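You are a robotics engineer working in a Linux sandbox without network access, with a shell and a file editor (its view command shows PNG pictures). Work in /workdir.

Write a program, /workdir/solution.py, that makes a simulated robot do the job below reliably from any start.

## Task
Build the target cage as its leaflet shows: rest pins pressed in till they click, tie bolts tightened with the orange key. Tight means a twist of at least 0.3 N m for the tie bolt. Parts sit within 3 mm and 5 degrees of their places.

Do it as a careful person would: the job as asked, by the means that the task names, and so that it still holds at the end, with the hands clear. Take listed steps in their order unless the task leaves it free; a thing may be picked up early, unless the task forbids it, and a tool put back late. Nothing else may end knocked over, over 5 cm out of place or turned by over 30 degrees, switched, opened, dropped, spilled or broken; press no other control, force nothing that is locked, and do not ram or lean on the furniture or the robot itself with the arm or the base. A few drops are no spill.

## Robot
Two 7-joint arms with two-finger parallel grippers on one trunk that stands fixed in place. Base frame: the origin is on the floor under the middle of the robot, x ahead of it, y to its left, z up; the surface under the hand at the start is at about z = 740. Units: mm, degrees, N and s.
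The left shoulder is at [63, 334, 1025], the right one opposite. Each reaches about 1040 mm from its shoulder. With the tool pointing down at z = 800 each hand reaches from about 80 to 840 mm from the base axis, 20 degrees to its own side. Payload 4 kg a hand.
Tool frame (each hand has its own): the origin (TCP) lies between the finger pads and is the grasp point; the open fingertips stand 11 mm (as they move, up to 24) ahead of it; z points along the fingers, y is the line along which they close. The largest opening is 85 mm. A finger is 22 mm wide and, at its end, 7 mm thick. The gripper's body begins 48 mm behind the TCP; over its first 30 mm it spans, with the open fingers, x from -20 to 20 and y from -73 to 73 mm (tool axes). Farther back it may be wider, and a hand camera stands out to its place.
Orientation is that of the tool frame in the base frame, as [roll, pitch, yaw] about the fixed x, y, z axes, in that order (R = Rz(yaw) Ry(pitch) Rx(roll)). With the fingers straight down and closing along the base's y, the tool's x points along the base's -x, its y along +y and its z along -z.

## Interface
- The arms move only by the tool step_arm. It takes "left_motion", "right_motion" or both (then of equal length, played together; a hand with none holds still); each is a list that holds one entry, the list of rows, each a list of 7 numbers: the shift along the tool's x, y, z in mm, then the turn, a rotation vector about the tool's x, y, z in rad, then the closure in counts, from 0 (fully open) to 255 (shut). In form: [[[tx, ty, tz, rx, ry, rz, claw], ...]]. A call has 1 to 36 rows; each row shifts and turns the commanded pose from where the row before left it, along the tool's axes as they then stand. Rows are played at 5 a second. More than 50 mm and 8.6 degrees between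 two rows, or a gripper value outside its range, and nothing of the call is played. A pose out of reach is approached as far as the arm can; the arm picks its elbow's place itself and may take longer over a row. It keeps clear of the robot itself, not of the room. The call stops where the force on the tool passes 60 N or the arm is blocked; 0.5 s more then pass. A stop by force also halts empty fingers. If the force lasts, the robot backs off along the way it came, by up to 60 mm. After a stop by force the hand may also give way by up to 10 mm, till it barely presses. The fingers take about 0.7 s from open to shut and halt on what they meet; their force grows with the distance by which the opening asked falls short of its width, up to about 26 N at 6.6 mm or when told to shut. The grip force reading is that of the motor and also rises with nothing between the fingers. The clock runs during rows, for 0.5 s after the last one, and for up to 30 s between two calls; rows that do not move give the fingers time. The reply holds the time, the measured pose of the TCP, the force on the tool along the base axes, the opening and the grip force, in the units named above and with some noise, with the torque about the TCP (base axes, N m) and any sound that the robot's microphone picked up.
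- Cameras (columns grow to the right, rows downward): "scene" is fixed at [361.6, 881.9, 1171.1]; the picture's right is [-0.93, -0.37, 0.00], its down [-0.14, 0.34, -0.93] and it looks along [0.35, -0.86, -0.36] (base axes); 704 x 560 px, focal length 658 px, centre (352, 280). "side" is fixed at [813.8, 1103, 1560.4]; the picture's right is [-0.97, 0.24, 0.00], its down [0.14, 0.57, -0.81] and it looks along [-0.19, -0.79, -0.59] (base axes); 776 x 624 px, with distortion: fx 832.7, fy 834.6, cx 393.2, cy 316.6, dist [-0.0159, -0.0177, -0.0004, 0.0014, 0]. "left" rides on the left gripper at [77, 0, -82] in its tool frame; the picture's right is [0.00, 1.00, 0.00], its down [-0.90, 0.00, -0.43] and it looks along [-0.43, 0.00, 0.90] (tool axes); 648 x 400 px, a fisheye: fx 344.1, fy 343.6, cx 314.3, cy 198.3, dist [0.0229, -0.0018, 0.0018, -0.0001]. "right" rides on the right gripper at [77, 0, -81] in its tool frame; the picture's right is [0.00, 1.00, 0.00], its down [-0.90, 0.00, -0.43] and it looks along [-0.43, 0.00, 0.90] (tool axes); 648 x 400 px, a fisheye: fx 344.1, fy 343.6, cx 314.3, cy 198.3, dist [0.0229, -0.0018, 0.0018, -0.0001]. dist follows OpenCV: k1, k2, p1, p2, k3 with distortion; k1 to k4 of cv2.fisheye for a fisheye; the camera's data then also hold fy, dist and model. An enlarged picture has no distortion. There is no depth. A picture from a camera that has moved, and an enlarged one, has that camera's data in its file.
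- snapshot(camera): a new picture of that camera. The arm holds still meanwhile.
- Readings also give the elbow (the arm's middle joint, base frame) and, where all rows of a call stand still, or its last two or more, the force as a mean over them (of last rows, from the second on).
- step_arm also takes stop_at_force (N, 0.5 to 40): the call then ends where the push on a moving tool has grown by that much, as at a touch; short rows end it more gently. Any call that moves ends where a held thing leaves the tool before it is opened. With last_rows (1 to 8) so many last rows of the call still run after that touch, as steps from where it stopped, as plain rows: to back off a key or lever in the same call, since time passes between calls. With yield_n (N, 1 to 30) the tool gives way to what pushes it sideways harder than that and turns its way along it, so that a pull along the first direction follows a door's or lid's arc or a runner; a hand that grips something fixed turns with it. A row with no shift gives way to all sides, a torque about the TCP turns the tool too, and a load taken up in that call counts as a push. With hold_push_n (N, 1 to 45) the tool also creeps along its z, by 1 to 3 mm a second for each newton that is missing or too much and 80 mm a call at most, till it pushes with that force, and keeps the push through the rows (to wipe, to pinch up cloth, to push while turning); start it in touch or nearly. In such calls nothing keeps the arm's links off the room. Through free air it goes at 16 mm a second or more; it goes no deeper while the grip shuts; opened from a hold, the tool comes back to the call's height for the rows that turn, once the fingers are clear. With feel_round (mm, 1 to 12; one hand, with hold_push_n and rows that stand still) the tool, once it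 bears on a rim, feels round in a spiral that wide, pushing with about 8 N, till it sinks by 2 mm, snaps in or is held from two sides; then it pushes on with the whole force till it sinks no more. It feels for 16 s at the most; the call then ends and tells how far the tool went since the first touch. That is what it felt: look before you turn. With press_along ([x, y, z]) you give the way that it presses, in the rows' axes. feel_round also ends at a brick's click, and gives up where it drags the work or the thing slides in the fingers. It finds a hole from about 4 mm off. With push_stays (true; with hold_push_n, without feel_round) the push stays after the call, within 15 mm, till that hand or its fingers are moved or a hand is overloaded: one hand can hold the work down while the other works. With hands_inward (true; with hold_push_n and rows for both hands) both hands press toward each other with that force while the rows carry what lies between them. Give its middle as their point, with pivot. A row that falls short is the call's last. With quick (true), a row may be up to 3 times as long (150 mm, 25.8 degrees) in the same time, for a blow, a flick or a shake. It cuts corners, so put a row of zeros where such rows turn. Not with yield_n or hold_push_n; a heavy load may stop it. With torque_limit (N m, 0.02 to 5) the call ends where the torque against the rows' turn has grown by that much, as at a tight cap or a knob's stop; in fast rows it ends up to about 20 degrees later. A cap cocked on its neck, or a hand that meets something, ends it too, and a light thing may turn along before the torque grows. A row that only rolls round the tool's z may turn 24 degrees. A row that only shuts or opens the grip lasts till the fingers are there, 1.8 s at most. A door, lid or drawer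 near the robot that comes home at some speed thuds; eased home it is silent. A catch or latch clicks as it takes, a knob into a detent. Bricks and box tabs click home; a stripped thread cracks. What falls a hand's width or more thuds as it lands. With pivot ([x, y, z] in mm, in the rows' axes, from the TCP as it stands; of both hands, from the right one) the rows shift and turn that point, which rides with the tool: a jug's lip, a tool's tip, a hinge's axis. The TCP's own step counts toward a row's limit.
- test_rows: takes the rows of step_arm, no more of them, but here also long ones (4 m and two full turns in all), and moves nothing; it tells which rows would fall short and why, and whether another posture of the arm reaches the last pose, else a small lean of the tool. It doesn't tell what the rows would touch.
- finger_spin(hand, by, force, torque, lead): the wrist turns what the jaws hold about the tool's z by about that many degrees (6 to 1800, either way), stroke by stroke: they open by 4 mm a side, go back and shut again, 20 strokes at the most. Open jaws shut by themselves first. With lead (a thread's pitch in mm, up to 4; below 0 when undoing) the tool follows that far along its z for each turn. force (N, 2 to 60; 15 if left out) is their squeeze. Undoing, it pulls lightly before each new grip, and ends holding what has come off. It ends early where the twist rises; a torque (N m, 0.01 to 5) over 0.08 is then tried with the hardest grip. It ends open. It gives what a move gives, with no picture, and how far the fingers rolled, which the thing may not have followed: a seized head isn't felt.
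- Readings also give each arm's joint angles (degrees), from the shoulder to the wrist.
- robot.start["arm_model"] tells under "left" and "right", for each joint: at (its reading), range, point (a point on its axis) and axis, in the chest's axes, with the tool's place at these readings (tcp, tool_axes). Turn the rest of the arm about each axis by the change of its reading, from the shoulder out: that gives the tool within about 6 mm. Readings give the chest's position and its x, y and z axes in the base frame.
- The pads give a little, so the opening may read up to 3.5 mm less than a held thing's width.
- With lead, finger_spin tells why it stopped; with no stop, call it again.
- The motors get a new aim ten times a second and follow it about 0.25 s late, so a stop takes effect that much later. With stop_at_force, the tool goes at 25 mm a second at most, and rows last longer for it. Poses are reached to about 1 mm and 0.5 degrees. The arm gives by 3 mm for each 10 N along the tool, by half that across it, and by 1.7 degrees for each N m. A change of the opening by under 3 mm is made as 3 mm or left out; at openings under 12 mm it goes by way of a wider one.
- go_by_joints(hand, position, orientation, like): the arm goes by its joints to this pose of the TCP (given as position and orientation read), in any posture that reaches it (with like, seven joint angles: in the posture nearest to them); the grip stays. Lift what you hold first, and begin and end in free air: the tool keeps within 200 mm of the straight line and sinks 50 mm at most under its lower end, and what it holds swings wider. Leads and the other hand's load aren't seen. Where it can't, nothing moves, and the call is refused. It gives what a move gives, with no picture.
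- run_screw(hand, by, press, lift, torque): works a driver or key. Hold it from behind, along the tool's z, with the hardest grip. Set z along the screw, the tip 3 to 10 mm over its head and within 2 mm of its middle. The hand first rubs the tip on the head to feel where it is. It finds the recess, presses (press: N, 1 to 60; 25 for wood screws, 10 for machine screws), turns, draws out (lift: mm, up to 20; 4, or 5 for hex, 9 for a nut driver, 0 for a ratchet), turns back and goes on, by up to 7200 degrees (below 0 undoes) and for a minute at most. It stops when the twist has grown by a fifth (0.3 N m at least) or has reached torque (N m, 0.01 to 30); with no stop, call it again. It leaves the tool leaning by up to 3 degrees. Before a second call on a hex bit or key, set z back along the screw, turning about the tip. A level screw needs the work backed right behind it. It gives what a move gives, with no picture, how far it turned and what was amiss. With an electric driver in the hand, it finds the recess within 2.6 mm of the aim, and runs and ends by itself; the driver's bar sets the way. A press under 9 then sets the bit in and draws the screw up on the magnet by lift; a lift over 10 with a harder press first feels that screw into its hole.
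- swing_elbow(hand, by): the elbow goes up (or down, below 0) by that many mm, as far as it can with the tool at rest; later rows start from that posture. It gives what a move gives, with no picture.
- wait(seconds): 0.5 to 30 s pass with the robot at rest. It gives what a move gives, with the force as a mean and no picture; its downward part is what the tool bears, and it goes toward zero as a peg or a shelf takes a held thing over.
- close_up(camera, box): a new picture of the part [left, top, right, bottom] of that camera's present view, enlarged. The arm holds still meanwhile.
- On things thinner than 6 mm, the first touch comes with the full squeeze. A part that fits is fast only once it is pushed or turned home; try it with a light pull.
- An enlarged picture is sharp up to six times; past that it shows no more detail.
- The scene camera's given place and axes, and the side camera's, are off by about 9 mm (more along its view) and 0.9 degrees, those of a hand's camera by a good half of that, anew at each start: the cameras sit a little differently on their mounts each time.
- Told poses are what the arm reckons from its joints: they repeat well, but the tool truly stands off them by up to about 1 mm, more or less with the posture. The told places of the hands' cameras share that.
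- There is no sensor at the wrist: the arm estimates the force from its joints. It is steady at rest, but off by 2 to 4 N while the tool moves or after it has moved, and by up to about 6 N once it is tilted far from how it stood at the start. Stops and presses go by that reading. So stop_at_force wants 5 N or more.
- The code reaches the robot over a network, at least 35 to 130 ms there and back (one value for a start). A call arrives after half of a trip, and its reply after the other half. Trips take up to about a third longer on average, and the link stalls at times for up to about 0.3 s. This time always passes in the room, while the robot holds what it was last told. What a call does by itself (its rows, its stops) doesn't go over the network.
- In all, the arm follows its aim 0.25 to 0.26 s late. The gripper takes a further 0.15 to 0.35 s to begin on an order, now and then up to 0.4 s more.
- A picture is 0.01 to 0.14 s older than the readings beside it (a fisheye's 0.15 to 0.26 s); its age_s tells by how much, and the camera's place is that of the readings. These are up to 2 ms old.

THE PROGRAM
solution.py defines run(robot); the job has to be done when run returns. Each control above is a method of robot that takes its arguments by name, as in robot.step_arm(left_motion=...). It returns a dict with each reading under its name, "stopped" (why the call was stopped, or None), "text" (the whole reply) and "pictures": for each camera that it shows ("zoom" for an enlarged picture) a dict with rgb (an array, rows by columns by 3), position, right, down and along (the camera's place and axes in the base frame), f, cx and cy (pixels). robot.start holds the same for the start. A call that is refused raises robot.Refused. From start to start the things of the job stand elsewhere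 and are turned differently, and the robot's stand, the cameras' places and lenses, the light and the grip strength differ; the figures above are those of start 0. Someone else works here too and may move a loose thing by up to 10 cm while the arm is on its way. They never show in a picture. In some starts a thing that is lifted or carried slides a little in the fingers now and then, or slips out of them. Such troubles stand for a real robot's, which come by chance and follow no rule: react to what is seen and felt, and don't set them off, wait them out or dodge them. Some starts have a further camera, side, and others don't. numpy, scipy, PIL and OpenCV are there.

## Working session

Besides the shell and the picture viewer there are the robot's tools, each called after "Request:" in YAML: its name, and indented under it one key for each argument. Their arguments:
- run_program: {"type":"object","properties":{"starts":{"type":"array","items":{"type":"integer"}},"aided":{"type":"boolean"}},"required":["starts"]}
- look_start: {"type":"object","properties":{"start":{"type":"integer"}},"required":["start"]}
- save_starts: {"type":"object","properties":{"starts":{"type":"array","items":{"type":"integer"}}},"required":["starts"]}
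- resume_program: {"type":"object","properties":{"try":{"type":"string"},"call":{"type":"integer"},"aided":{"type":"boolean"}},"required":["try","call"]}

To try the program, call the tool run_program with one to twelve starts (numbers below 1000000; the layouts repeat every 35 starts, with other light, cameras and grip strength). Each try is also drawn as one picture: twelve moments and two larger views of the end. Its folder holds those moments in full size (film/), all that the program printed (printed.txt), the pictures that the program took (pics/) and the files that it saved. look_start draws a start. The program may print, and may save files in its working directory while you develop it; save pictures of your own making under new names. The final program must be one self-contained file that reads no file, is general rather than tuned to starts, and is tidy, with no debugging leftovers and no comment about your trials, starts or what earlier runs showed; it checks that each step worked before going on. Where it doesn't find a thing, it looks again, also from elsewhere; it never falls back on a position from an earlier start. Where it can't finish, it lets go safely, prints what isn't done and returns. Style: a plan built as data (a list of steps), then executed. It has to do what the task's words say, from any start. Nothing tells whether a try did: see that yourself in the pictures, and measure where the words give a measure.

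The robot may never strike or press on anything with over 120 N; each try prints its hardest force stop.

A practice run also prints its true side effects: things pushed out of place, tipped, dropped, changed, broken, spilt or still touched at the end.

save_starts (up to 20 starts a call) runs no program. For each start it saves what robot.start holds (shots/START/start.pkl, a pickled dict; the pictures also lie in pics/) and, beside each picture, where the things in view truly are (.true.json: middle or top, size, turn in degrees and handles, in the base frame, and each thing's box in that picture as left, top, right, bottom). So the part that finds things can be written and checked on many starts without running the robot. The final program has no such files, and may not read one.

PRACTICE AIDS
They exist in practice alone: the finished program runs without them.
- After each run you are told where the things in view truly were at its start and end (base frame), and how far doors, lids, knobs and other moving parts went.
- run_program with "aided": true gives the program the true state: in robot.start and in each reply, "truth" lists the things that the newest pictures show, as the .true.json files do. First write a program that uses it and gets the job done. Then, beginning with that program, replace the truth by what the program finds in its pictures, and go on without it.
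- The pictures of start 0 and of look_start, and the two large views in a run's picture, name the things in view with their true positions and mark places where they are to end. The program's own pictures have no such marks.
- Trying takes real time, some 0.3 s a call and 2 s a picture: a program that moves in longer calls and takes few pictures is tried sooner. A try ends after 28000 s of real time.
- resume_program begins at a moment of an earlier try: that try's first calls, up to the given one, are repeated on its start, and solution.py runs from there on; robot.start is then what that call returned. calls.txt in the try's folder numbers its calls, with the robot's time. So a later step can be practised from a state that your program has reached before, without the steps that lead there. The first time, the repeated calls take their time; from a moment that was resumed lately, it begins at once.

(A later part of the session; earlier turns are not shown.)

Request:
run_program:
  starts: [70,71,72,73,76,85,87,88,90,95,98,104]
  aided: false

```text
start 70: the program ran to its end; ended at 1291 s after 646 calls; force stops 0; side effects: none; picture: runs/027_start70/film.png
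truly, at the start (base frame, mm): cage base plate middle [682.0, 91.0, 747.0], turned -93.0 degrees; hexagon post middle [519.0, 254.0, 770.0], turned 64.0 degrees; hexagon post middle [672.0, 238.0, 770.0], turned -144.0 degrees; hexagon post middle [497.0, 368.0, 770.0], turned 132.0 degrees; hexagon post middle [565.0, 256.0, 751.0], turned -15.0 degrees; hexagon post middle [754.0, 235.0, 751.0], turned 163.0 degrees; hexagon post middle [473.0, 304.0, 770.0], turned 91.0 degrees; hexagon post middle [884.0, 370.0, 770.0], turned -4.0 degrees; hexagon post middle [811.0, 442.0, 770.0], turned -180.0 degrees; long cage bar middle [451.0, 137.0, 748.0], turned -102.0 degrees; short cage bar middle [583.0, 69.0, 748.0], turned -96.0 degrees; long cage bar middle [522.0, 128.0, 748.0], turned -95.0 degrees; short cage bar middle [591.0, 193.0, 748.0], turned -94.0 degrees; tie bolt middle [616.0, -59.0, 814.0], turned -89.0 degrees; tie bolt middle [618.0, -123.0, 814.0], turned -89.0 degrees; tie bolt middle [676.0, -57.0, 814.0], turned -89.0 degrees
truly, at the end (base frame, mm): cage base plate middle [677.0, 94.0, 747.0], turned -92.0 degrees; hexagon post middle [644.0, 176.0, 776.0], turned 19.0 degrees; hexagon post middle [716.0, 172.0, 776.0], turned 148.0 degrees; hexagon post middle [637.0, 16.0, 837.0], turned 149.0 degrees; hexagon post middle [710.0, 13.0, 776.0], turned -93.0 degrees; hexagon post middle [637.0, 16.0, 776.0], turned -99.0 degrees; hexagon post middle [644.0, 176.0, 837.0], turned 26.0 degrees; hexagon post middle [716.0, 172.0, 837.0], turned 25.0 degrees; hexagon post middle [710.0, 13.0, 837.0], turned 147.0 degrees; long cage bar middle [640.0, 96.0, 807.0], turned -92.0 degrees; short cage bar middle [680.0, 174.0, 868.0], turned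 -3.0 degrees; long cage bar middle [713.0, 92.0, 807.0], turned -92.0 degrees; short cage bar middle [674.0, 14.0, 868.0], turned -3.0 degrees; tie bolt middle [644.0, 176.0, 815.0], turned -116.0 degrees; tie bolt middle [716.0, 173.0, 815.0], turned -93.0 degrees; tie bolt middle [710.0, 13.0, 815.0], turned -120.0 degrees
[3105|  80|t1291|c646|v160] end

start 71: the program ran to its end; ended at 1362 s after 655 calls; force stops 0; side effects: none; picture: runs/027_start71/film.png
truly, at the start (base frame, mm): cage base plate middle [715.0, 14.0, 747.0], turned -90.0 degrees; hexagon post middle [561.0, 127.0, 770.0], turned -83.0 degrees; hexagon post middle [560.0, 16.0, 770.0], turned 142.0 degrees; hexagon post middle [477.0, 246.0, 770.0], turned 73.0 degrees; hexagon post middle [419.0, -66.0, 770.0], turned 8.0 degrees; hexagon post middle [539.0, 295.0, 770.0], turned -53.0 degrees; hexagon post middle [831.0, 260.0, 770.0], turned 93.0 degrees; hexagon post middle [485.0, 293.0, 770.0], turned 73.0 degrees; hexagon post middle [438.0, 158.0, 770.0], turned 154.0 degrees; long cage bar middle [460.0, 20.0, 748.0], turned -90.0 degrees; short cage bar middle [459.0, -156.0, 748.0], turned -81.0 degrees; long cage bar middle [512.0, 55.0, 748.0], turned -92.0 degrees; short cage bar middle [627.0, 48.0, 748.0], turned -85.0 degrees; tie bolt middle [687.0, -197.0, 814.0], turned -90.0 degrees; tie bolt middle [687.0, -261.0, 814.0], turned -90.0 degrees; tie bolt middle [747.0, -197.0, 814.0], turned -90.0 degrees
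truly, at the end (base frame, mm): cage base plate middle [710.0, 13.0, 747.0], turned -90.0 degrees; hexagon post middle [746.0, -67.0, 776.0], turned -91.0 degrees; hexagon post middle [674.0, -67.0, 776.0], turned 149.0 degrees; hexagon post middle [746.0, -67.0, 837.0], turned 29.0 degrees; hexagon post middle [747.0, 93.0, 776.0], turned 30.0 degrees; hexagon post middle [674.0, 93.0, 776.0], turned -90.0 degrees; hexagon post middle [746.0, 93.0, 837.0], turned 150.0 degrees; hexagon post middle [675.0, 93.0, 837.0], turned 30.0 degrees; hexagon post middle [674.0, -67.0, 837.0], turned 147.0 degrees; long cage bar middle [674.0, 13.0, 807.0], turned -90.0 degrees; short cage bar middle [710.0, -66.0, 868.0], turned 0.0 degrees; long cage bar middle [746.0, 14.0, 807.0], turned -90.0 degrees; short cage bar middle [711.0, 93.0, 868.0], turned 0.0 degrees; tie bolt middle [746.0, 93.0, 815.0], turned -86.0 degrees; tie bolt middle [674.0, 93.0, 815.0], turned -157.0 degrees; tie bolt middle [746.0, -67.0, 815.0], turned -113.0 degrees
press in a rest pin (1 of 3): the short bar is not where it was
[3172|  90|t1362|c655|v162] end

start 72: the program ran to its end; ended at 1414 s after 708 calls; force stops 0; side effects: none; picture: runs/027_start72/film.png
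truly, at the start (base frame, mm): cage base plate middle [665.0, -17.0, 747.0], turned -87.0 degrees; hexagon post middle [859.0, 234.0, 770.0], turned 140.0 degrees; hexagon post middle [455.0, 84.0, 770.0], turned -98.0 degrees; hexagon post middle [452.0, 208.0, 770.0], turned 154.0 degrees; hexagon post middle [473.0, 153.0, 770.0], turned 38.0 degrees; hexagon post middle [630.0, 96.0, 760.0], turned 140.0 degrees; hexagon post middle [757.0, -76.0, 770.0], turned 70.0 degrees; hexagon post middle [553.0, 247.0, 770.0], turned -156.0 degrees; hexagon post middle [725.0, 146.0, 776.0], turned -90.0 degrees; long cage bar middle [450.0, -77.0, 748.0], turned -102.0 degrees; short cage bar middle [552.0, -91.0, 748.0], turned -90.0 degrees; long cage bar middle [510.0, -36.0, 748.0], turned -90.0 degrees; short cage bar middle [577.0, 29.0, 748.0], turned -90.0 degrees; tie bolt middle [686.0, -208.0, 814.0], turned -95.0 degrees; tie bolt middle [681.0, -271.0, 814.0], turned -95.0 degrees; tie bolt middle [746.0, -213.0, 814.0], turned -95.0 degrees
truly, at the end (base frame, mm): cage base plate middle [658.0, -16.0, 747.0], turned -87.0 degrees; hexagon post middle [698.0, -94.0, 776.0], turned 153.0 degrees; hexagon post middle [617.0, 62.0, 776.0], turned -98.0 degrees; hexagon post middle [690.0, 66.0, 837.0], turned 151.0 degrees; hexagon post middle [626.0, -98.0, 837.0], turned 31.0 degrees; hexagon post middle [617.0, 62.0, 837.0], turned 152.0 degrees; hexagon post middle [698.0, -93.0, 837.0], turned 31.0 degrees; hexagon post middle [690.0, 66.0, 776.0], turned 154.0 degrees; hexagon post middle [626.0, -98.0, 776.0], turned -94.0 degrees; long cage bar middle [694.0, -14.0, 807.0], turned -87.0 degrees; short cage bar middle [662.0, -95.0, 868.0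], turned -177.0 degrees; long cage bar middle [621.0, -18.0, 807.0], turned -87.0 degrees; short cage bar middle [654.0, 64.0, 868.0], turned 3.0 degrees; tie bolt middle [690.0, 66.0, 815.0], turned -79.0 degrees; tie bolt middle [626.0, -98.0, 815.0], turned -134.0 degrees; tie bolt middle [698.0, -94.0, 815.0], turned -109.0 degrees
lay a short bar (1 of 2): the short bar has slipped out of the fingers
[3311|  93|t1414|c708|v172] end

start 73: the program ran to its end; ended at 1417 s after 704 calls; force stops 0; side effects: none; picture: runs/027_start73/film.png
truly, at the start (base frame, mm): cage base plate middle [693.0, 63.0, 747.0], turned -85.0 degrees; hexagon post middle [479.0, 272.0, 770.0], turned -131.0 degrees; hexagon post middle [436.0, -65.0, 770.0], turned 34.0 degrees; hexagon post middle [666.0, 199.0, 770.0], turned -88.0 degrees; hexagon post middle [524.0, 180.0, 770.0], turned 128.0 degrees; hexagon post middle [467.0, 213.0, 770.0], turned 169.0 degrees; hexagon post middle [777.0, 228.0, 760.0], turned -90.0 degrees; hexagon post middle [540.0, 354.0, 760.0], turned -32.0 degrees; hexagon post middle [799.0, 367.0, 770.0], turned 95.0 degrees; long cage bar middle [459.0, 79.0, 748.0], turned -89.0 degrees; short cage bar middle [579.0, -19.0, 748.0], turned -101.0 degrees; long cage bar middle [526.0, 34.0, 748.0], turned -87.0 degrees; short cage bar middle [577.0, 98.0, 748.0], turned -95.0 degrees; tie bolt middle [644.0, -126.0, 814.0], turned -83.0 degrees; tie bolt middle [652.0, -190.0, 814.0], turned -83.0 degrees; tie bolt middle [704.0, -119.0, 814.0], turned -83.0 degrees
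truly, at the end (base frame, mm): cage base plate middle [688.0, 64.0, 747.0], turned -85.0 degrees; hexagon post middle [646.0, 141.0, 776.0], turned -100.0 degrees; hexagon post middle [659.0, -19.0, 776.0], turned 26.0 degrees; hexagon post middle [731.0, -12.0, 776.0], turned -85.0 degrees; hexagon post middle [718.0, 147.0, 837.0], turned 154.0 degrees; hexagon post middle [659.0, -18.0, 837.0], turned 153.0 degrees; hexagon post middle [646.0, 141.0, 837.0], turned 152.0 degrees; hexagon post middle [731.0, -12.0, 837.0], turned 155.0 degrees; hexagon post middle [718.0, 147.0, 776.0], turned 155.0 degrees; long cage bar middle [725.0, 67.0, 807.0], turned -85.0 degrees; short cage bar middle [695.0, -15.0, 868.0], turned -175.0 degrees; long cage bar middle [652.0, 61.0, 807.0], turned -85.0 degrees; short cage bar middle [682.0, 144.0, 868.0], turned -176.0 degrees; tie bolt middle [646.0, 141.0, 815.0], turned -62.0 degrees; tie bolt middle [731.0, -13.0, 815.0], turned -97.0 degrees; tie bolt middle [718.0, 147.0, 815.0], turned -66.0 degrees
tighten a tie bolt (1 of 4): the plate is not where it was
[3420|  96|t1417|c704|v174] end

start 76: the program ran to its end; ended at 1709 s after 838 calls; force stops 0; side effects: none; picture: runs/027_start76/film.png
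truly, at the start (base frame, mm): cage base plate middle [626.0, 92.0, 747.0], turned -90.0 degrees; hexagon post middle [548.0, 340.0, 770.0], turned -14.0 degrees; hexagon post middle [382.0, 279.0, 770.0], turned -2.0 degrees; hexagon post middle [440.0, 316.0, 770.0], turned -83.0 degrees; hexagon post middle [714.0, 23.0, 770.0], turned 22.0 degrees; hexagon post middle [615.0, 348.0, 770.0], turned -106.0 degrees; hexagon post middle [529.0, 183.0, 759.0], turned 178.0 degrees; hexagon post middle [716.0, 80.0, 770.0], turned 75.0 degrees; hexagon post middle [800.0, 299.0, 770.0], turned -67.0 degrees; long cage bar middle [408.0, 99.0, 748.0], turned -99.0 degrees; short cage bar middle [533.0, -21.0, 748.0], turned -81.0 degrees; long cage bar middle [465.0, 64.0, 748.0], turned -88.0 degrees; short cage bar middle [537.0, 112.0, 748.0], turned -96.0 degrees; tie bolt middle [569.0, -136.0, 814.0], turned -91.0 degrees; tie bolt middle [568.0, -200.0, 814.0], turned -91.0 degrees; tie bolt middle [629.0, -138.0, 814.0], turned -91.0 degrees
truly, at the end (base frame, mm): cage base plate middle [618.0, 94.0, 747.0], turned -90.0 degrees; hexagon post middle [654.0, 14.0, 776.0], turned -89.0 degrees; hexagon post middle [582.0, 14.0, 837.0], turned 23.0 degrees; hexagon post middle [581.0, 174.0, 837.0], turned -91.0 degrees; hexagon post middle [653.0, 174.0, 776.0], turned 30.0 degrees; hexagon post middle [582.0, 14.0, 776.0], turned 147.0 degrees; hexagon post middle [654.0, 14.0, 837.0], turned -90.0 degrees; hexagon post middle [581.0, 174.0, 776.0], turned 150.0 degrees; hexagon post middle [654.0, 174.0, 837.0], turned -91.0 degrees; long cage bar middle [581.0, 94.0, 807.0], turned -90.0 degrees; short cage bar middle [618.0, 14.0, 868.0], turned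 -179.0 degrees; long cage bar middle [654.0, 94.0, 807.0], turned -90.0 degrees; short cage bar middle [618.0, 174.0, 868.0], turned 1.0 degrees; tie bolt middle [653.0, 174.0, 815.0], turned -83.0 degrees; tie bolt middle [581.0, 174.0, 815.0], turned -90.0 degrees; tie bolt middle [654.0, 14.0, 815.0], turned -86.0 degrees
stand a lower post (2 of 4): the post is not where it was
stand a lower post (4 of 4): the post is not where it was
lay a long bar (2 of 2): the long bar has slipped out of the fingers
stand an upper post (1 of 4): the post is not where it was
stand an upper post (4 of 4): the post has slipped out of the fingers
[3857| 142|t1709|c838|v207] end

start 85: the program ran to its end; ended at 1568 s after 813 calls; force stops 0; side effects: none; picture: runs/027_start85/film.png
truly, at the start (base frame, mm): cage base plate middle [686.0, -28.0, 747.0], turned -92.0 degrees; hexagon post middle [438.0, 234.0, 770.0], turned 140.0 degrees; hexagon post middle [720.0, 254.0, 760.0], turned -1.0 degrees; hexagon post middle [664.0, 108.0, 770.0], turned 27.0 degrees; hexagon post middle [762.0, 103.0, 770.0], turned 179.0 degrees; hexagon post middle [876.0, 237.0, 770.0], turned 164.0 degrees; hexagon post middle [476.0, 131.0, 770.0], turned -115.0 degrees; hexagon post middle [786.0, 266.0, 770.0], turned -26.0 degrees; hexagon post middle [494.0, 223.0, 770.0], turned -96.0 degrees; long cage bar middle [459.0, -5.0, 748.0], turned -81.0 degrees; short cage bar middle [589.0, -100.0, 748.0], turned -96.0 degrees; long cage bar middle [531.0, -47.0, 748.0], turned 91.0 degrees; short cage bar middle [580.0, 26.0, 748.0], turned -97.0 degrees; tie bolt middle [676.0, -227.0, 814.0], turned -88.0 degrees; tie bolt middle [679.0, -291.0, 814.0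], turned -88.0 degrees; tie bolt middle [736.0, -224.0, 814.0], turned -88.0 degrees
truly, at the end (base frame, mm): cage base plate middle [680.0, -31.0, 747.0], turned -93.0 degrees; hexagon post middle [648.0, 51.0, 837.0], turned 145.0 degrees; hexagon post middle [712.0, -112.0, 837.0], turned -92.0 degrees; hexagon post middle [648.0, 51.0, 776.0], turned 24.0 degrees; hexagon post middle [720.0, 47.0, 776.0], turned 149.0 degrees; hexagon post middle [712.0, -112.0, 776.0], turned 147.0 degrees; hexagon post middle [720.0, 48.0, 837.0], turned -94.0 degrees; hexagon post middle [639.0, -109.0, 776.0], turned -94.0 degrees; hexagon post middle [639.0, -109.0, 837.0], turned -94.0 degrees; long cage bar middle [716.0, -32.0, 807.0], turned -93.0 degrees; short cage bar middle [676.0, -110.0, 868.0], turned 177.0 degrees; long cage bar middle [643.0, -29.0, 807.0], turned 87.0 degrees; short cage bar middle [684.0, 49.0, 868.0], turned -2.0 degrees; tie bolt middle [640.0, -109.0, 815.0], turned -72.0 degrees; tie bolt middle [648.0, 51.0, 815.0], turned -30.0 degrees; tie bolt middle [712.0, -113.0, 815.0], turned -111.0 degrees
tighten a tie bolt (1 of 4): the key does not come out of the bolt
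[3797|  98|t1568|c813|v202] end

start 87: the program ran to its end; ended at 1542 s after 732 calls; force stops 0; side effects: none; picture: runs/027_start87/film.png
truly, at the start (base frame, mm): cage base plate middle [678.0, 70.0, 747.0], turned -90.0 degrees; hexagon post middle [536.0, 353.0, 751.0], turned -147.0 degrees; hexagon post middle [777.0, 270.0, 759.0], turned -55.0 degrees; hexagon post middle [610.0, 348.0, 770.0], turned -174.0 degrees; hexagon post middle [499.0, 269.0, 770.0], turned 33.0 degrees; hexagon post middle [655.0, 354.0, 760.0], turned 42.0 degrees; hexagon post middle [761.0, -29.0, 770.0], turned -113.0 degrees; hexagon post middle [441.0, 319.0, 770.0], turned 18.0 degrees; hexagon post middle [828.0, 349.0, 770.0], turned -144.0 degrees; long cage bar middle [436.0, 115.0, 748.0], turned -78.0 degrees; short cage bar middle [584.0, -11.0, 748.0], turned -91.0 degrees; long cage bar middle [518.0, 68.0, 748.0], turned -89.0 degrees; short cage bar middle [587.0, 139.0, 748.0], turned -91.0 degrees; tie bolt middle [599.0, -131.0, 814.0], turned -89.0 degrees; tie bolt middle [601.0, -195.0, 814.0], turned -89.0 degrees; tie bolt middle [659.0, -129.0, 814.0], turned -89.0 degrees
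truly, at the end (base frame, mm): cage base plate middle [674.0, 69.0, 747.0], turned -92.0 degrees; hexagon post middle [708.0, -11.0, 837.0], turned -91.0 degrees; hexagon post middle [708.0, -12.0, 776.0], turned -93.0 degrees; hexagon post middle [713.0, 148.0, 776.0], turned 148.0 degrees; hexagon post middle [640.0, 150.0, 837.0], turned 28.0 degrees; hexagon post middle [636.0, -10.0, 837.0], turned -98.0 degrees; hexagon post middle [636.0, -10.0, 776.0], turned -86.0 degrees; hexagon post middle [640.0, 150.0, 776.0], turned 34.0 degrees; hexagon post middle [712.0, 148.0, 837.0], turned -92.0 degrees; long cage bar middle [638.0, 70.0, 807.0], turned -92.0 degrees; short cage bar middle [672.0, -10.0, 868.0], turned -2.0 degrees; long cage bar middle [710.0, 68.0, 807.0], turned -92.0 degrees; short cage bar middle [676.0, 149.0, 868.0], turned -2.0 degrees; tie bolt middle [708.0, -12.0, 815.0], turned -84.0 degrees; tie bolt middle [713.0, 148.0, 815.0], turned -68.0 degrees; tie bolt middle [641.0, 150.0, 815.0], turned -88.0 degrees
drop in a tie bolt (2 of 4): the tie bolt has slipped out of the fingers
[3551| 115|t1542|c732|v177] end

start 88: the program ran to its end; ended at 1475 s after 714 calls; force stops 0; side effects: none; picture: runs/027_start88/film.png
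truly, at the start (base frame, mm): cage base plate middle [671.0, -41.0, 747.0], turned -88.0 degrees; hexagon post middle [487.0, 150.0, 770.0], turned 41.0 degrees; hexagon post middle [441.0, 192.0, 770.0], turned -74.0 degrees; hexagon post middle [665.0, 248.0, 770.0], turned -108.0 degrees; hexagon post middle [649.0, 82.0, 756.0], turned -20.0 degrees; hexagon post middle [566.0, 7.0, 770.0], turned 96.0 degrees; hexagon post middle [607.0, 251.0, 770.0], turned 159.0 degrees; hexagon post middle [725.0, 86.0, 751.0], turned 9.0 degrees; hexagon post middle [826.0, 220.0, 770.0], turned -165.0 degrees; long cage bar middle [449.0, 8.0, 748.0], turned -94.0 degrees; short cage bar middle [501.0, 50.0, 748.0], turned -92.0 degrees; long cage bar middle [446.0, -212.0, 748.0], turned -88.0 degrees; short cage bar middle [540.0, -56.0, 748.0], turned -164.0 degrees; tie bolt middle [700.0, -214.0, 814.0], turned -90.0 degrees; tie bolt middle [700.0, -278.0, 814.0], turned -90.0 degrees; tie bolt middle [760.0, -213.0, 814.0], turned -90.0 degrees
truly, at the end (base frame, mm): cage base plate middle [664.0, -43.0, 747.0], turned -89.0 degrees; hexagon post middle [629.0, -124.0, 837.0], turned 26.0 degrees; hexagon post middle [698.0, 38.0, 837.0], turned -89.0 degrees; hexagon post middle [699.0, 38.0, 776.0], turned -89.0 degrees; hexagon post middle [702.0, -122.0, 776.0], turned 31.0 degrees; hexagon post middle [629.0, -124.0, 776.0], turned 91.0 degrees; hexagon post middle [626.0, 36.0, 776.0], turned 145.0 degrees; hexagon post middle [702.0, -122.0, 837.0], turned -92.0 degrees; hexagon post middle [626.0, 36.0, 837.0], turned -93.0 degrees; long cage bar middle [628.0, -44.0, 807.0], turned -89.0 degrees; short cage bar middle [662.0, 37.0, 868.0],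 turned 1.0 degrees; long cage bar middle [700.0, -42.0, 807.0], turned -89.0 degrees; short cage bar middle [665.0, -123.0, 868.0], turned -179.0 degrees; tie bolt middle [629.0, -124.0, 815.0], turned -109.0 degrees; tie bolt middle [699.0, 37.0, 815.0], turned -25.0 degrees; tie bolt middle [701.0, -123.0, 815.0], turned -101.0 degrees
[3401|  92|t1475|c714|v177] end

start 90: the program ran to its end; ended at 1394 s after 694 calls; force stops 0; side effects: none; picture: runs/027_start90/film.png
truly, at the start (base frame, mm): cage base plate middle [678.0, -30.0, 747.0], turned -90.0 degrees; hexagon post middle [590.0, 248.0, 770.0], turned 66.0 degrees; hexagon post middle [435.0, 146.0, 770.0], turned -30.0 degrees; hexagon post middle [582.0, 44.0, 770.0], turned 21.0 degrees; hexagon post middle [490.0, 129.0, 770.0], turned 180.0 degrees; hexagon post middle [634.0, 249.0, 770.0], turned 111.0 degrees; hexagon post middle [704.0, 254.0, 760.0], turned 141.0 degrees; hexagon post middle [444.0, 248.0, 770.0], turned 135.0 degrees; hexagon post middle [763.0, -47.0, 770.0], turned -161.0 degrees; long cage bar middle [472.0, -2.0, 748.0], turned -91.0 degrees; short cage bar middle [591.0, -103.0, 748.0], turned -91.0 degrees; long cage bar middle [536.0, -33.0, 748.0], turned -89.0 degrees; short cage bar middle [421.0, -17.0, 748.0], turned 90.0 degrees; tie bolt middle [672.0, -232.0, 814.0], turned -90.0 degrees; tie bolt middle [673.0, -296.0, 814.0], turned -90.0 degrees; tie bolt middle [732.0, -232.0, 814.0], turned -90.0 degrees
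truly, at the end (base frame, mm): cage base plate middle [671.0, -32.0, 747.0], turned -90.0 degrees; hexagon post middle [635.0, -112.0, 837.0], turned 29.0 degrees; hexagon post middle [707.0, -112.0, 837.0], turned -90.0 degrees; hexagon post middle [708.0, 48.0, 776.0], turned 30.0 degrees; hexagon post middle [635.0, -112.0, 776.0], turned 145.0 degrees; hexagon post middle [636.0, 48.0, 837.0], turned 30.0 degrees; hexagon post middle [707.0, -112.0, 776.0], turned 30.0 degrees; hexagon post middle [708.0, 48.0, 837.0], turned 150.0 degrees; hexagon post middle [636.0, 48.0, 776.0], turned -91.0 degrees; long cage bar middle [708.0, -32.0, 807.0], turned -90.0 degrees; short cage bar middle [671.0, -112.0, 868.0], turned 180.0 degrees; long cage bar middle [635.0, -32.0, 807.0], turned -90.0 degrees; short cage bar middle [672.0, 48.0, 868.0], turned 0.0 degrees; tie bolt middle [708.0, 48.0, 815.0], turned -27.0 degrees; tie bolt middle [636.0, 48.0, 815.0], turned -24.0 degrees; tie bolt middle [707.0, -112.0, 815.0], turned -103.0 degrees
lay a long bar (1 of 2): the long bar is not where it was
lay a short bar (2 of 2): the short bar has slipped out of the fingers
[3271|  98|t1394|c694|v171] end

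start 95: the program ran to its end; ended at 1483 s after 694 calls; force stops 0; side effects: none; picture: runs/027_start95/film.png
truly, at the start (base frame, mm): cage base plate middle [596.0, 7.0, 747.0], turned 82.0 degrees; hexagon post middle [650.0, 159.0, 770.0], turned 30.0 degrees; hexagon post middle [535.0, 296.0, 770.0], turned -32.0 degrees; hexagon post middle [313.0, 136.0, 770.0], turned -143.0 degrees; hexagon post middle [394.0, 201.0, 770.0], turned -117.0 degrees; hexagon post middle [373.0, 273.0, 770.0], turned 129.0 degrees; hexagon post middle [344.0, 220.0, 770.0], turned -137.0 degrees; hexagon post middle [625.0, 254.0, 776.0], turned -90.0 degrees; hexagon post middle [588.0, 136.0, 755.0], turned -166.0 degrees; long cage bar middle [363.0, 24.0, 748.0], turned 93.0 degrees; short cage bar middle [465.0, -43.0, 748.0], turned -92.0 degrees; long cage bar middle [421.0, 46.0, 748.0], turned -91.0 degrees; short cage bar middle [477.0, 86.0, 748.0], turned -76.0 degrees; tie bolt middle [539.0, -151.0, 814.0], turned -84.0 degrees; tie bolt middle [545.0, -214.0, 814.0], turned -84.0 degrees; tie bolt middle [598.0, -145.0, 814.0], turned -84.0 degrees
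truly, at the end (base frame, mm): cage base plate middle [595.0, 6.0, 747.0], turned 82.0 degrees; hexagon post middle [549.0, -69.0, 776.0], turned -37.0 degrees; hexagon post middle [620.0, -78.0, 776.0], turned -38.0 degrees; hexagon post middle [549.0, -69.0, 837.0], turned -157.0 degrees; hexagon post middle [641.0, 81.0, 837.0], turned -158.0 degrees; hexagon post middle [569.0, 90.0, 837.0], turned 82.0 degrees; hexagon post middle [620.0, -78.0, 837.0], turned -158.0 degrees; hexagon post middle [641.0, 81.0, 776.0], turned -158.0 degrees; hexagon post middle [569.0, 90.0, 776.0], turned -37.0 degrees; long cage bar middle [630.0, 1.0, 807.0], turned 83.0 degrees; short cage bar middle [584.0, -74.0, 868.0], turned 172.0 degrees; long cage bar middle [559.0, 11.0, 807.0], turned -98.0 degrees; short cage bar middle [605.0, 85.0, 868.0], turned 172.0 degrees; tie bolt middle [570.0, 90.0, 815.0], turned -80.0 degrees; tie bolt middle [641.0, 81.0, 815.0], turned -7.0 degrees; tie bolt middle [620.0, -78.0, 815.0], turned -93.0 degrees
lay a long bar (1 of 2): the long bar is not where it was
[3281|  76|t1483|c694|v174] end

start 98: the program ran to its end; ended at 1464 s after 756 calls; force stops 0; side effects: none; picture: runs/027_start98/film.png
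truly, at the start (base frame, mm): cage base plate middle [693.0, 7.0, 747.0], turned -81.0 degrees; hexagon post middle [609.0, 303.0, 770.0], turned 12.0 degrees; hexagon post middle [684.0, 303.0, 760.0], turned -18.0 degrees; hexagon post middle [488.0, 147.0, 770.0], turned 4.0 degrees; hexagon post middle [485.0, 277.0, 770.0], turned -23.0 degrees; hexagon post middle [736.0, 150.0, 770.0], turned 129.0 degrees; hexagon post middle [828.0, 338.0, 770.0], turned 9.0 degrees; hexagon post middle [725.0, 254.0, 776.0], turned -90.0 degrees; hexagon post middle [649.0, 146.0, 770.0], turned 107.0 degrees; long cage bar middle [473.0, -38.0, 748.0], turned -91.0 degrees; short cage bar middle [580.0, -52.0, 748.0], turned 88.0 degrees; long cage bar middle [518.0, 20.0, 748.0], turned -90.0 degrees; short cage bar middle [579.0, 94.0, 748.0], turned -75.0 degrees; tie bolt middle [690.0, -164.0, 814.0], turned -89.0 degrees; tie bolt middle [691.0, -228.0, 814.0], turned -89.0 degrees; tie bolt middle [750.0, -162.0, 814.0], turned -89.0 degrees
truly, at the end (base frame, mm): cage base plate middle [685.0, 9.0, 747.0], turned -81.0 degrees; hexagon post middle [708.0, 94.0, 776.0], turned -81.0 degrees; hexagon post middle [733.0, -64.0, 837.0], turned 159.0 degrees; hexagon post middle [661.0, -75.0, 837.0], turned 36.0 degrees; hexagon post middle [636.0, 83.0, 776.0], turned -93.0 degrees; hexagon post middle [733.0, -64.0, 776.0], turned 159.0 degrees; hexagon post middle [636.0, 83.0, 837.0], turned -86.0 degrees; hexagon post middle [708.0, 93.0, 837.0], turned -80.0 degrees; hexagon post middle [661.0, -76.0, 776.0], turned 88.0 degrees; long cage bar middle [720.0, 15.0, 807.0], turned -81.0 degrees; short cage bar middle [697.0, -70.0, 868.0], turned 9.0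 degrees; long cage bar middle [648.0, 3.0, 807.0], turned -81.0 degrees; short cage bar middle [672.0, 88.0, 868.0], turned 8.0 degrees; tie bolt middle [637.0, 83.0, 815.0], turned -138.0 degrees; tie bolt middle [661.0, -76.0, 815.0], turned -87.0 degrees; tie bolt middle [733.0, -64.0, 815.0], turned -90.0 degrees
stand an upper post (1 of 4): the post does not go into its place
[3467|  83|t1464|c756|v194] end

start 104: the program ran to its end; ended at 1259 s after 594 calls; force stops 0; side effects: none; picture: runs/027_start104/film.png
truly, at the start (base frame, mm): cage base plate middle [561.0, -470.0, 747.0], turned -131.0 degrees; hexagon post middle [717.0, -218.0, 770.0], turned -44.0 degrees; hexagon post middle [663.0, -179.0, 770.0], turned 60.0 degrees; hexagon post middle [537.0, -269.0, 751.0], turned -53.0 degrees; hexagon post middle [622.0, -140.0, 770.0], turned 66.0 degrees; hexagon post middle [714.0, -424.0, 770.0], turned 94.0 degrees; hexagon post middle [520.0, -193.0, 770.0], turned -72.0 degrees; hexagon post middle [754.0, -398.0, 770.0], turned 113.0 degrees; hexagon post middle [889.0, -413.0, 770.0], turned 33.0 degrees; long cage bar middle [421.0, -294.0, 748.0], turned 32.0 degrees; short cage bar middle [444.0, -441.0, 748.0], turned -135.0 degrees; long cage bar middle [444.0, -368.0, 748.0], turned -137.0 degrees; short cage bar middle [542.0, -346.0, 748.0], turned -134.0 degrees; tie bolt middle [442.0, -594.0, 814.0], turned -124.0 degrees; tie bolt middle [406.0, -648.0, 814.0], turned -124.0 degrees; tie bolt middle [492.0, -628.0, 814.0], turned -124.0 degrees
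truly, at the end (base frame, mm): cage base plate middle [562.0, -470.0, 747.0], turned -132.0 degrees; hexagon post middle [482.0, -505.0, 776.0], turned -132.0 degrees; hexagon post middle [590.0, -387.0, 776.0], turned -13.0 degrees; hexagon post middle [642.0, -435.0, 837.0], turned -132.0 degrees; hexagon post middle [535.0, -553.0, 776.0], turned -13.0 degrees; hexagon post middle [590.0, -387.0, 837.0], turned 108.0 degrees; hexagon post middle [643.0, -435.0, 776.0], turned -133.0 degrees; hexagon post middle [535.0, -553.0, 837.0], turned 107.0 degrees; hexagon post middle [482.0, -505.0, 837.0], turned -13.0 degrees; long cage bar middle [589.0, -494.0, 807.0], turned 48.0 degrees; short cage bar middle [616.0, -411.0, 868.0], turned 138.0 degrees; long cage bar middle [536.0, -446.0, 807.0], turned -132.0 degrees; short cage bar middle [508.0, -529.0, 868.0], turned 137.0 degrees; tie bolt middle [482.0, -505.0, 815.0], turned 156.0 degrees; tie bolt middle [589.0, -387.0, 815.0], turned -38.0 degrees; tie bolt middle [643.0, -435.0, 815.0], turned -65.0 degrees
[2902|  65|t1259|c594|v152] end
```

```bash
cd /workdir; cat dev/scr.sh; ls runs/027_start88 | grep -v "^ck"; ls runs/027_start88/film; cat runs/027_start88/printed.txt | cut -c1-300; grep -E "STEP|inspect post|slid" runs/027_start88/log.txt | cut -c1-170 | head -70
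```

```text
#!/bin/bash
# tightening part of a log, compact
python3 - "$@" <<'P'
import sys,re
run=sys.argv[1]; a=float(sys.argv[2]) if len(sys.argv)>2 else 0; b=float(sys.argv[3]) if len(sys.argv)>3 else 1e9
on=False; rolls=[]
for l in open(f'/workdir/runs/{run}/log.txt'):
    m=re.match(r'\[ *\d+\| *\d+\|t(\d+)\|c(\d+)\|v(-?\d+)\] (.*)',l)
    if not m: continue
    t,c,v,s=m.groups()
    on=on or 'STEP tighten' in s
    if not on or not a<=int(t)<=b or 'test_rows' in s or s=='CK' or s.startswith('idle') or s.startswith('  ! run_screw'): continue
    if s.startswith('roll'):
        p=s.replace('[',' ').replace(']',' ').replace(',',' ').split(); rolls.append(f'{p[1]}/{p[2]}'); last=s; continue
    if rolls: print('   rolls',' '.join(rolls),'|',last[:90]); rolls=[]
    if s.startswith('screw'):
        d=dict(x.split(': ',1) for x in s[6:].split(' | ') if ': ' in x); h='left' if float(d['left_finger_force'])>5 else 'right'
        s='screw '+' '.join(d.get(k,'') for k in ('turned','stopped',h+'_position',h+'_orientation',h+'_force',h+'_grip_width',h+'_finger_force'))+' j '+d[h+'_joint angles']
    print(f't{t} c{c} v{v}',s.replace(', ',' ')[:210])
P
bench.pkl
calls.txt
film
film.png
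log.txt
pics
printed.txt
solution.py
00_0s.png
01_42s.png
02_82s.png
03_160s.png
04_231s.png
05_324s.png
06_450s.png
07_620s.png
08_820s.png
09_1099s.png
10_1301s.png
11_1475s.png
[3401|  92|t1475|c714|v177] end
[   0|   1|t0|c0|v-1] STEP find all things
[ 301|  27|t173|c98|v25] STEP press in a rest pin (1 of 3)
[ 367|  31|t222|c122|v30] inspect post 0.94 173 [-0.26, 0.42, 0.32, 0.15, 0.3, 0.1]
[ 367|  31|t222|c122|v30] STEP press in a rest pin (1 of 3)
[ 446|  38|t259|c150|v37] STEP press in a rest pin (2 of 3)
[ 491|  39|t286|c173|v42] STEP press in a rest pin (3 of 3)
[ 540|  41|t314|c196|v47] STEP stand a lower post (1 of 4)
[ 639|  44|t360|c236|v58] inspect post 0.91 94 [-0.17, 0.1, 0.41, 0.96, -0.27, 0.21]
[ 639|  44|t360|c236|v58] STEP stand a lower post (2 of 4)
[ 694|  46|t384|c255|v63] inspect post 0.96 151 [-0.04, 0.05, 0.62, 0.21, -0.0, 0.03]
[ 694|  46|t384|c255|v63] STEP stand a lower post (3 of 4)
[ 743|  49|t406|c274|v68] inspect post 0.98 112 [0.39, -0.15, 0.32, 0.16, 0.01, 0.25]
[ 743|  49|t406|c274|v68] STEP stand a lower post (4 of 4)
[ 789|  51|t429|c293|v73] inspect post 0.98 141 [0.4, -0.03, 0.63, 0.06, 0.13, -0.09]
[ 789|  51|t429|c293|v73] STEP lay a long bar (1 of 2)
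[ 835|  53|t453|c312|v78] STEP lay a long bar (2 of 2)
[ 875|  55|t474|c331|v83] STEP stand an upper post (1 of 4)
[ 925|  58|t504|c350|v88] inspect post 0.82 101 [-0.17, -0.25, 0.18, 0.09, -0.39, -5.03]
[ 925|  58|t504|c350|v88] STEP stand an upper post (1 of 4)
[ 980|  59|t531|c370|v93] inspect post 0.89 165 [-0.17, 0.26, 0.67, 0.21, -0.04, -0.08]
[ 980|  59|t531|c370|v93] STEP stand an upper post (2 of 4)
[1025|  60|t553|c389|v98] inspect post 0.91 91 [0.34, -0.13, 0.31, -0.4, 0.29, 0.28]
[1025|  60|t553|c389|v98] STEP stand an upper post (3 of 4)
[1072|  60|t574|c408|v103] inspect post 0.89 171 [0.15, 0.1, 0.52, 0.17, 0.0, -0.54]
[1072|  60|t574|c408|v103] STEP stand an upper post (4 of 4)
[1132|  62|t603|c429|v108] inspect post 0.87 85 [0.26, -0.21, 0.32, 1.0, -0.19, -0.57]
[1132|  62|t603|c429|v108] STEP lay a short bar (1 of 2)
[1178|  62|t622|c448|v113] STEP lay a short bar (2 of 2)
[1221|  63|t646|c467|v118] STEP drop in a tie bolt (1 of 4)
[1322|  70|t687|c490|v123] STEP drop in a tie bolt (2 of 4)
[1450|  76|t740|c516|v128] STEP drop in a tie bolt (3 of 4)
[1531|  78|t771|c537|v133] STEP drop in a tie bolt (4 of 4)
[1624|  79|t804|c558|v138] STEP tighten a tie bolt (1 of 4)
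[1627|  81|t804|c559|v138] slide right long bar (0, 0, 0) 15.0 1.65 [-132.05, -28.07, 0.0, 0.0, 0.0, 0.0]
[1698|  81|t821|c567|v139] slid [6.27, 2.21, 0.1] None [5.03, -1.72, 0.83, 0.29, -0.48, -0.11]
[1723|  81|t825|c574|v142] STEP tighten a tie bolt (1 of 4)
[1741|  82|t837|c582|v143] STEP tighten a tie bolt (1 of 4)
[1953|  83|t909|c589|v145] STEP tighten a tie bolt (1 of 4)
[2151|  84|t976|c606|v149] STEP tighten a tie bolt (2 of 4)
[2323|  85|t1045|c613|v151] STEP tighten a tie bolt (2 of 4)
[2511|  85|t1112|c630|v155] STEP tighten a tie bolt (3 of 4)
[2658|  86|t1175|c637|v157] STEP tighten a tie bolt (3 of 4)
[2819|  87|t1237|c644|v159] STEP tighten a tie bolt (3 of 4)
[2985|  87|t1297|c661|v163] STEP tighten a tie bolt (4 of 4)
[3174|  88|t1365|c668|v165] STEP tighten a tie bolt (4 of 4)
[3329|  89|t1431|c684|v169] STEP put the key back
[3347|  90|t1446|c695|v173] STEP slide the cage back
[3349|  91|t1446|c696|v173] slide right long bar (0, 0, 0) 15.0 1.63 [130.21, 27.3, 0.0, 0.0, 0.0, 2.53]
[3382|  91|t1462|c704|v174] slid [-13.15, -5.19, 3.37] None [-8.2, 0.32, -0.9, -0.53, 0.57, -0.14]
```

View /workdir/runs/027_start88/film.png

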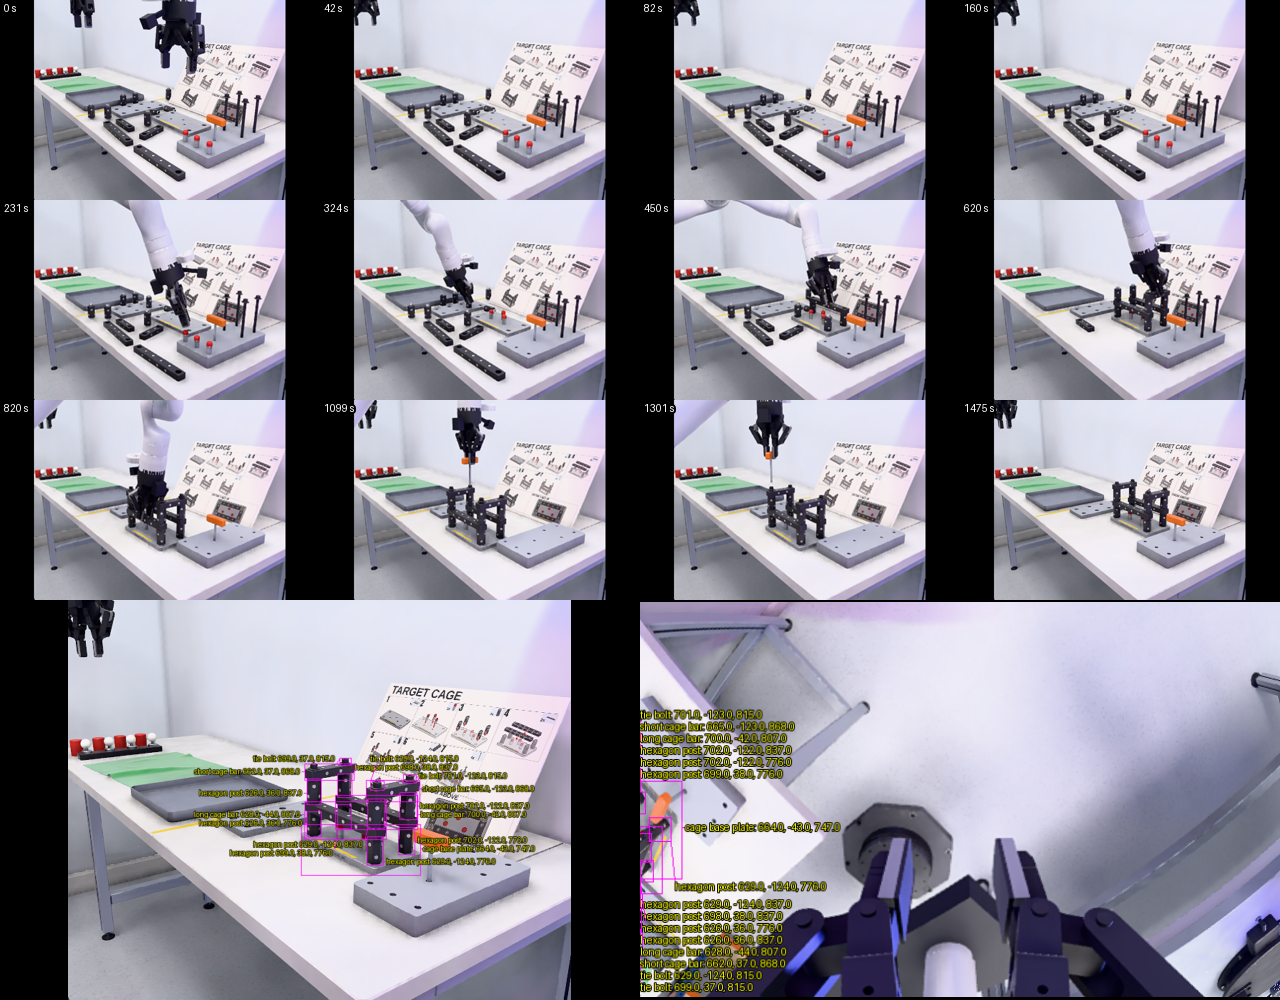

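```bash
cd /workdir; dev/scr.sh 027_start73 | head -30; echo; dev/scr.sh 027_start85 | head -60
```

```text
t750 c537 v131 STEP tighten a tie bolt (1 of 4)
t750 c538 v131 slide right long bar (0 0 0) 20.0 2.02 [-205.41 -43.66 0.0 0.0 0.0 0.0]
t755 c541 v132 take long bar right 20.0 0.99 215 [0.36 0.8 0.07 0.05 -0.06 -0.08]
t760 c544 v132 grip 23.9 [-0.06 0.41 1.65]
t770 c547 v132 slid [13.1 4.47 3.05] None [5.13 -0.04 1.95 -0.03 -0.57 0.11]
t774 c554 v135 holder plate 0.5 936 1734 [0.21 0.33 0.11] -84.56 0.01
t774 c554 v135 TROUBLE the plate is not where it was 
t774 c554 v135 STEP take stock after a surprise
t792 c567 v139 review 4 False {}
t792 c567 v139 STEP tighten a tie bolt (1 of 4)
t795 c569 v139 unwind right [13.8 28.2 8.8 75.2 141.1 -84.6 -75.1] [515.0 -82.51 1069.95]
t811 c574 v140 take key right 0.0 1.0 116 [0.63 0.51 -0.56 -0.04 0.21 -0.07]
t816 c577 v140 grip 15.6 [0.24 0.56 -0.1]
t818 c578 v140 STEP tighten a tie bolt (1 of 4)
t822 c581 v141 tip 0.9 82 0.76 0.61 58
t822 c581 v141 load key 0.9 82 [0.3 0.64 -0.41 0.0 -0.0 -0.0]
t822 c582 v142 holder plate 0.68 1319 2065 [1.56 -0.39 0.07] -84.24 0.0
t822 c582 v142 bolt 0.39 45 [-0.44 0.12 0.05] tip [-0.23 0.64 90.55] 0.0
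t885 c584 v142 screw 441.0  [524.1 104.6 979.4] [179.4 -0.5 -98.1] [1.1 1.5 -2.1] 15.6 41.4 j [42.5 50.7 -1.4 39.9 0.9 90.2 -141.5]
t887 c585 v142 STEP tighten a tie bolt (1 of 4)
t893 c588 v143 tip 0.85 77 0.8 0.58 53
t893 c588 v143 load key 0.85 77 [0.12 -0.02 -0.17 0.0 -0.0 -0.0]
t893 c589 v144 holder plate 0.69 1352 2077 [-0.13 0.3 0.07] -84.22 0.02
t893 c589 v144 bolt 0.54 59 [-0.34 0.3 0.05] tip [-0.12 0.62 90.39] 0.0
t944 c591 v144 screw 534.0 the twist has grown [523.9 104.9 972.6] [179.9 -0.3 22.3] [2.5 2.4 1.7] 16.1 41.3 j [38.2 50.6 -14.9 42.6 11.7 87.6 -26.0]
   rolls -0.15/0.0 -0.12/0.0 0.34/0.0 0.53/0.0 0.55/0.0 | roll 0.55 0.0 [1.2, -0.3, 2.5] [-0.1, 0.3] -34.9  
t955 c600 v145 tip 0.87 80 0.78 0.65 58
t955 c600 v145 load key 0.87 80 [0.15 -0.09 -0.04 -0.0 -0.0 -0.0]
t955 c601 v146 holder plate 0.68 1290 1791 [-0.58 -0.46 0.21] -84.64 0.04
t955 c601 v146 STEP tighten a tie bolt (2 of 4)

t766 c553 v139 STEP tighten a tie bolt (1 of 4)
t766 c554 v139 slide right long bar (0 0 0) 20.0 1.68 [-140.95 -51.3 0.0 0.0 0.0 0.0]
t770 c557 v140 take long bar right 20.0 0.98 202 [0.31 0.48 0.21 -0.14 -0.03 0.12]
t775 c560 v140 grip 23.9 [0.12 0.17 1.64]
t783 c562 v140 slid [8.69 2.62 2.99] None [4.44 1.61 1.44 -0.23 -0.85 0.3]
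t787 c569 v143 holder plate 0.57 1010 1673 [-0.4 0.24 0.13] -91.33 0.03
t787 c569 v143 STEP tighten a tie bolt (1 of 4)
t791 c573 v144 take key right 0.0 1.0 116 [-0.31 -0.28 0.22 -0.88 0.27 -0.45]
t797 c576 v144 grip 15.6 [0.39 -0.85 -1.4]
t799 c577 v144 STEP tighten a tie bolt (1 of 4)
t803 c580 v145 tip 0.81 62 0.7 0.6 49
t803 c580 v145 load key 0.81 62 [0.05 0.05 -0.22 0.0 -0.0 0.0]
t803 c581 v146 holder plate 0.72 1189 1637 [0.08 -0.42 0.08] -90.57 0.05
t803 c581 v146 bolt 0.44 54 [-0.41 -0.45 0.07] tip [1.06 0.05 89.45] 0.1
t868 c583 v146 screw 451.0  [585.4 -157.2 978.1] [-180.0 1.7 -161.1] [-1.1 -1.4 -1.5] 15.6 40.1 j [23.8 34.9 10.7 70.6 -6.5 73.4 -174.4]
t870 c584 v146 STEP tighten a tie bolt (1 of 4)
t876 c587 v147 tip 0.83 64 0.63 0.63 44
t876 c587 v147 load key 0.83 64 [0.2 0.02 -0.21 0.0 -0.0 0.0]
t876 c588 v148 holder plate 0.72 1211 1654 [0.23 0.06 0.07] -90.57 0.05
t876 c588 v148 bolt 0.49 57 [-0.25 -0.33 0.06] tip [1.26 0.07 89.24] 0.1
t941 c590 v148 screw 263.0 the twist has grown [586.3 -156.4 970.7] [-179.8 0.9 -73.4] [-0.4 0.4 -1.2] 16.0 39.9 j [4.3 39.1 -26.2 68.2 15.8 75.9 -102.5]
   rolls -0.02/0.0 -0.02/0.0 0.39/0.0 0.43/0.4 0.18/0.4 0.3/0.4 0.26/0.4 0.31/0.4 0.25/0.4 0.22/0.4 0.28/0.4 0.23/0.4 0.18/0.4 0.17/0.4 0.19/0.4 0.31/0.4 0.28/0.4 0.18/0.4 0.22/0.4 0.29/0.4 0.28/0.4 0.24/0.4 0.24/0.4 0.27/0.4 0.18/0.4 | roll 0.18 0.4 [-3.9, 6.3, 0.5] [0.3, 0.73] -145.6  
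t969 c619 v149 tip 0.91 69 0.89 0.75 64
t969 c619 v149 load key 0.92 72 [0.42 -0.1 -0.47 -0.98 0.12 -0.05]
t969 c620 v150 holder plate 0.08 129 1638 [-0.04 -0.07 -0.0] -90.57 0.0
t977 c623 v151 tip 0.96 75 0.91 0.8 64
t977 c623 v151 load key 0.97 76 [0.11 0.09 -0.1 0.25 -0.03 0.0]
t977 c624 v152 holder plate 0.08 134 1645 [0.21 0.07 0.0] -90.62 0.0
t984 c627 v153 tip 0.96 76 0.89 0.75 64
t984 c627 v153 load key 0.95 73 [-0.23 0.01 0.05 0.15 0.13 0.01]
t984 c628 v154 holder plate 0.08 121 1666 [0.21 0.2 0.0] -90.64 0.0
t987 c629 v154 TROUBLE the key does not come out of the bolt 
t987 c629 v154 STEP take stock after a surprise
t995 c632 v155 tip 0.97 75 0.88 0.72 63
t995 c632 v155 load key 1.0 76 [-0.17 0.05 0.18 0.22 0.04 -0.05]
t995 c633 v156 holder rack 0.92 406 462 [-0.1 -0.41 -0.02] 2.36 0.02
t1001 c635 v156 lower 26.0 0.79 0.79 [-0.35 0.0] [-2.5 0.2 6.3] 
t1005 c640 v158 holder rack 0.91 321 372 [0.02 0.22 -0.02] 2.33 0.02
t1005 c640 v158 inspect key 1.0 116 [0.28 -0.04 0.07 -0.71 0.04 -0.27]
t1022 c652 v162 review 4 False {}
t1022 c652 v162 STEP tighten a tie bolt (1 of 4)
t1026 c654 v162 unwind right [115.7 -55.0 86.9 79.4 27.4 77.7 54.9] [564.11 -359.24 1070.05]
t1038 c659 v163 take key right 0.0 1.0 116 [0.5 -1.15 0.03 -0.23 0.02 0.33]
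t1044 c662 v163 grip 15.6 [-0.06 0.63 0.13]
t1046 c663 v163 STEP tighten a tie bolt (1 of 4)
t1050 c666 v164 tip 0.79 61 0.81 0.68 60
t1050 c666 v164 load key 1.0 77 [0.78 0.16 -1.51 0.42 -0.13 0.01]
t1050 c667 v165 holder plate 0.83 1351 1685 [-0.03 0.29 -0.0] -127.82 0.07
t1050 c667 v165 bolt 0.83 81 [0.32 -0.28 0.06] tip [0.27 -0.47 89.68] 0.42
t1068 c669 v165 screw 5.0 the twist has grown [583.0 -152.9 971.7] [179.8 0.1 -2.2] [-0.9 -0.7 0.7] 16.0 39.7 j [17.6 36.5 -2.0 68.7 1.4 75.1 -21.8]
   rolls 0.12/0.0 0.27/0.0 0.6/0.0 1.05/0.0 | roll 1.05 0.0 [-4.8, -1.0, 1.3] [0.3, 1.1] -27.9  
t1079 c677 v166 tip 0.92 71 0.77 0.54 49
t1079 c677 v166 load key 0.92 71 [0.11 -0.13 -0.18 0.0 -0.0 -0.0]
t1079 c678 v167 holder plate 0.81 1303 1692 [-0.34 0.09 0.09] -128.65 0.08
t1079 c678 v167 STEP tighten a tie bolt (2 of 4)
t1084 c681 v168 tip 0.97 76 0.86 0.69 62
t1084 c681 v168 load key 0.94 72 [-0.54 0.06 0.9 -0.21 -0.31 -0.07]
t1084 c682 v169 holder rack 0.93 409 460 [0.59 -1.15 0.05] 2.21 0.01
t1090 c684 v169 lower 26.0 0.84 0.84 [0.92 -0.35] [-1.3 -0.6 0.6] 
t1094 c689 v171 holder rack 0.9 313 370 [-0.34 -0.03 -0.03] 2.35 0.02Exception ignored on flushing sys.stdout:
BrokenPipeError: [Errno 32] Broken pipe
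```

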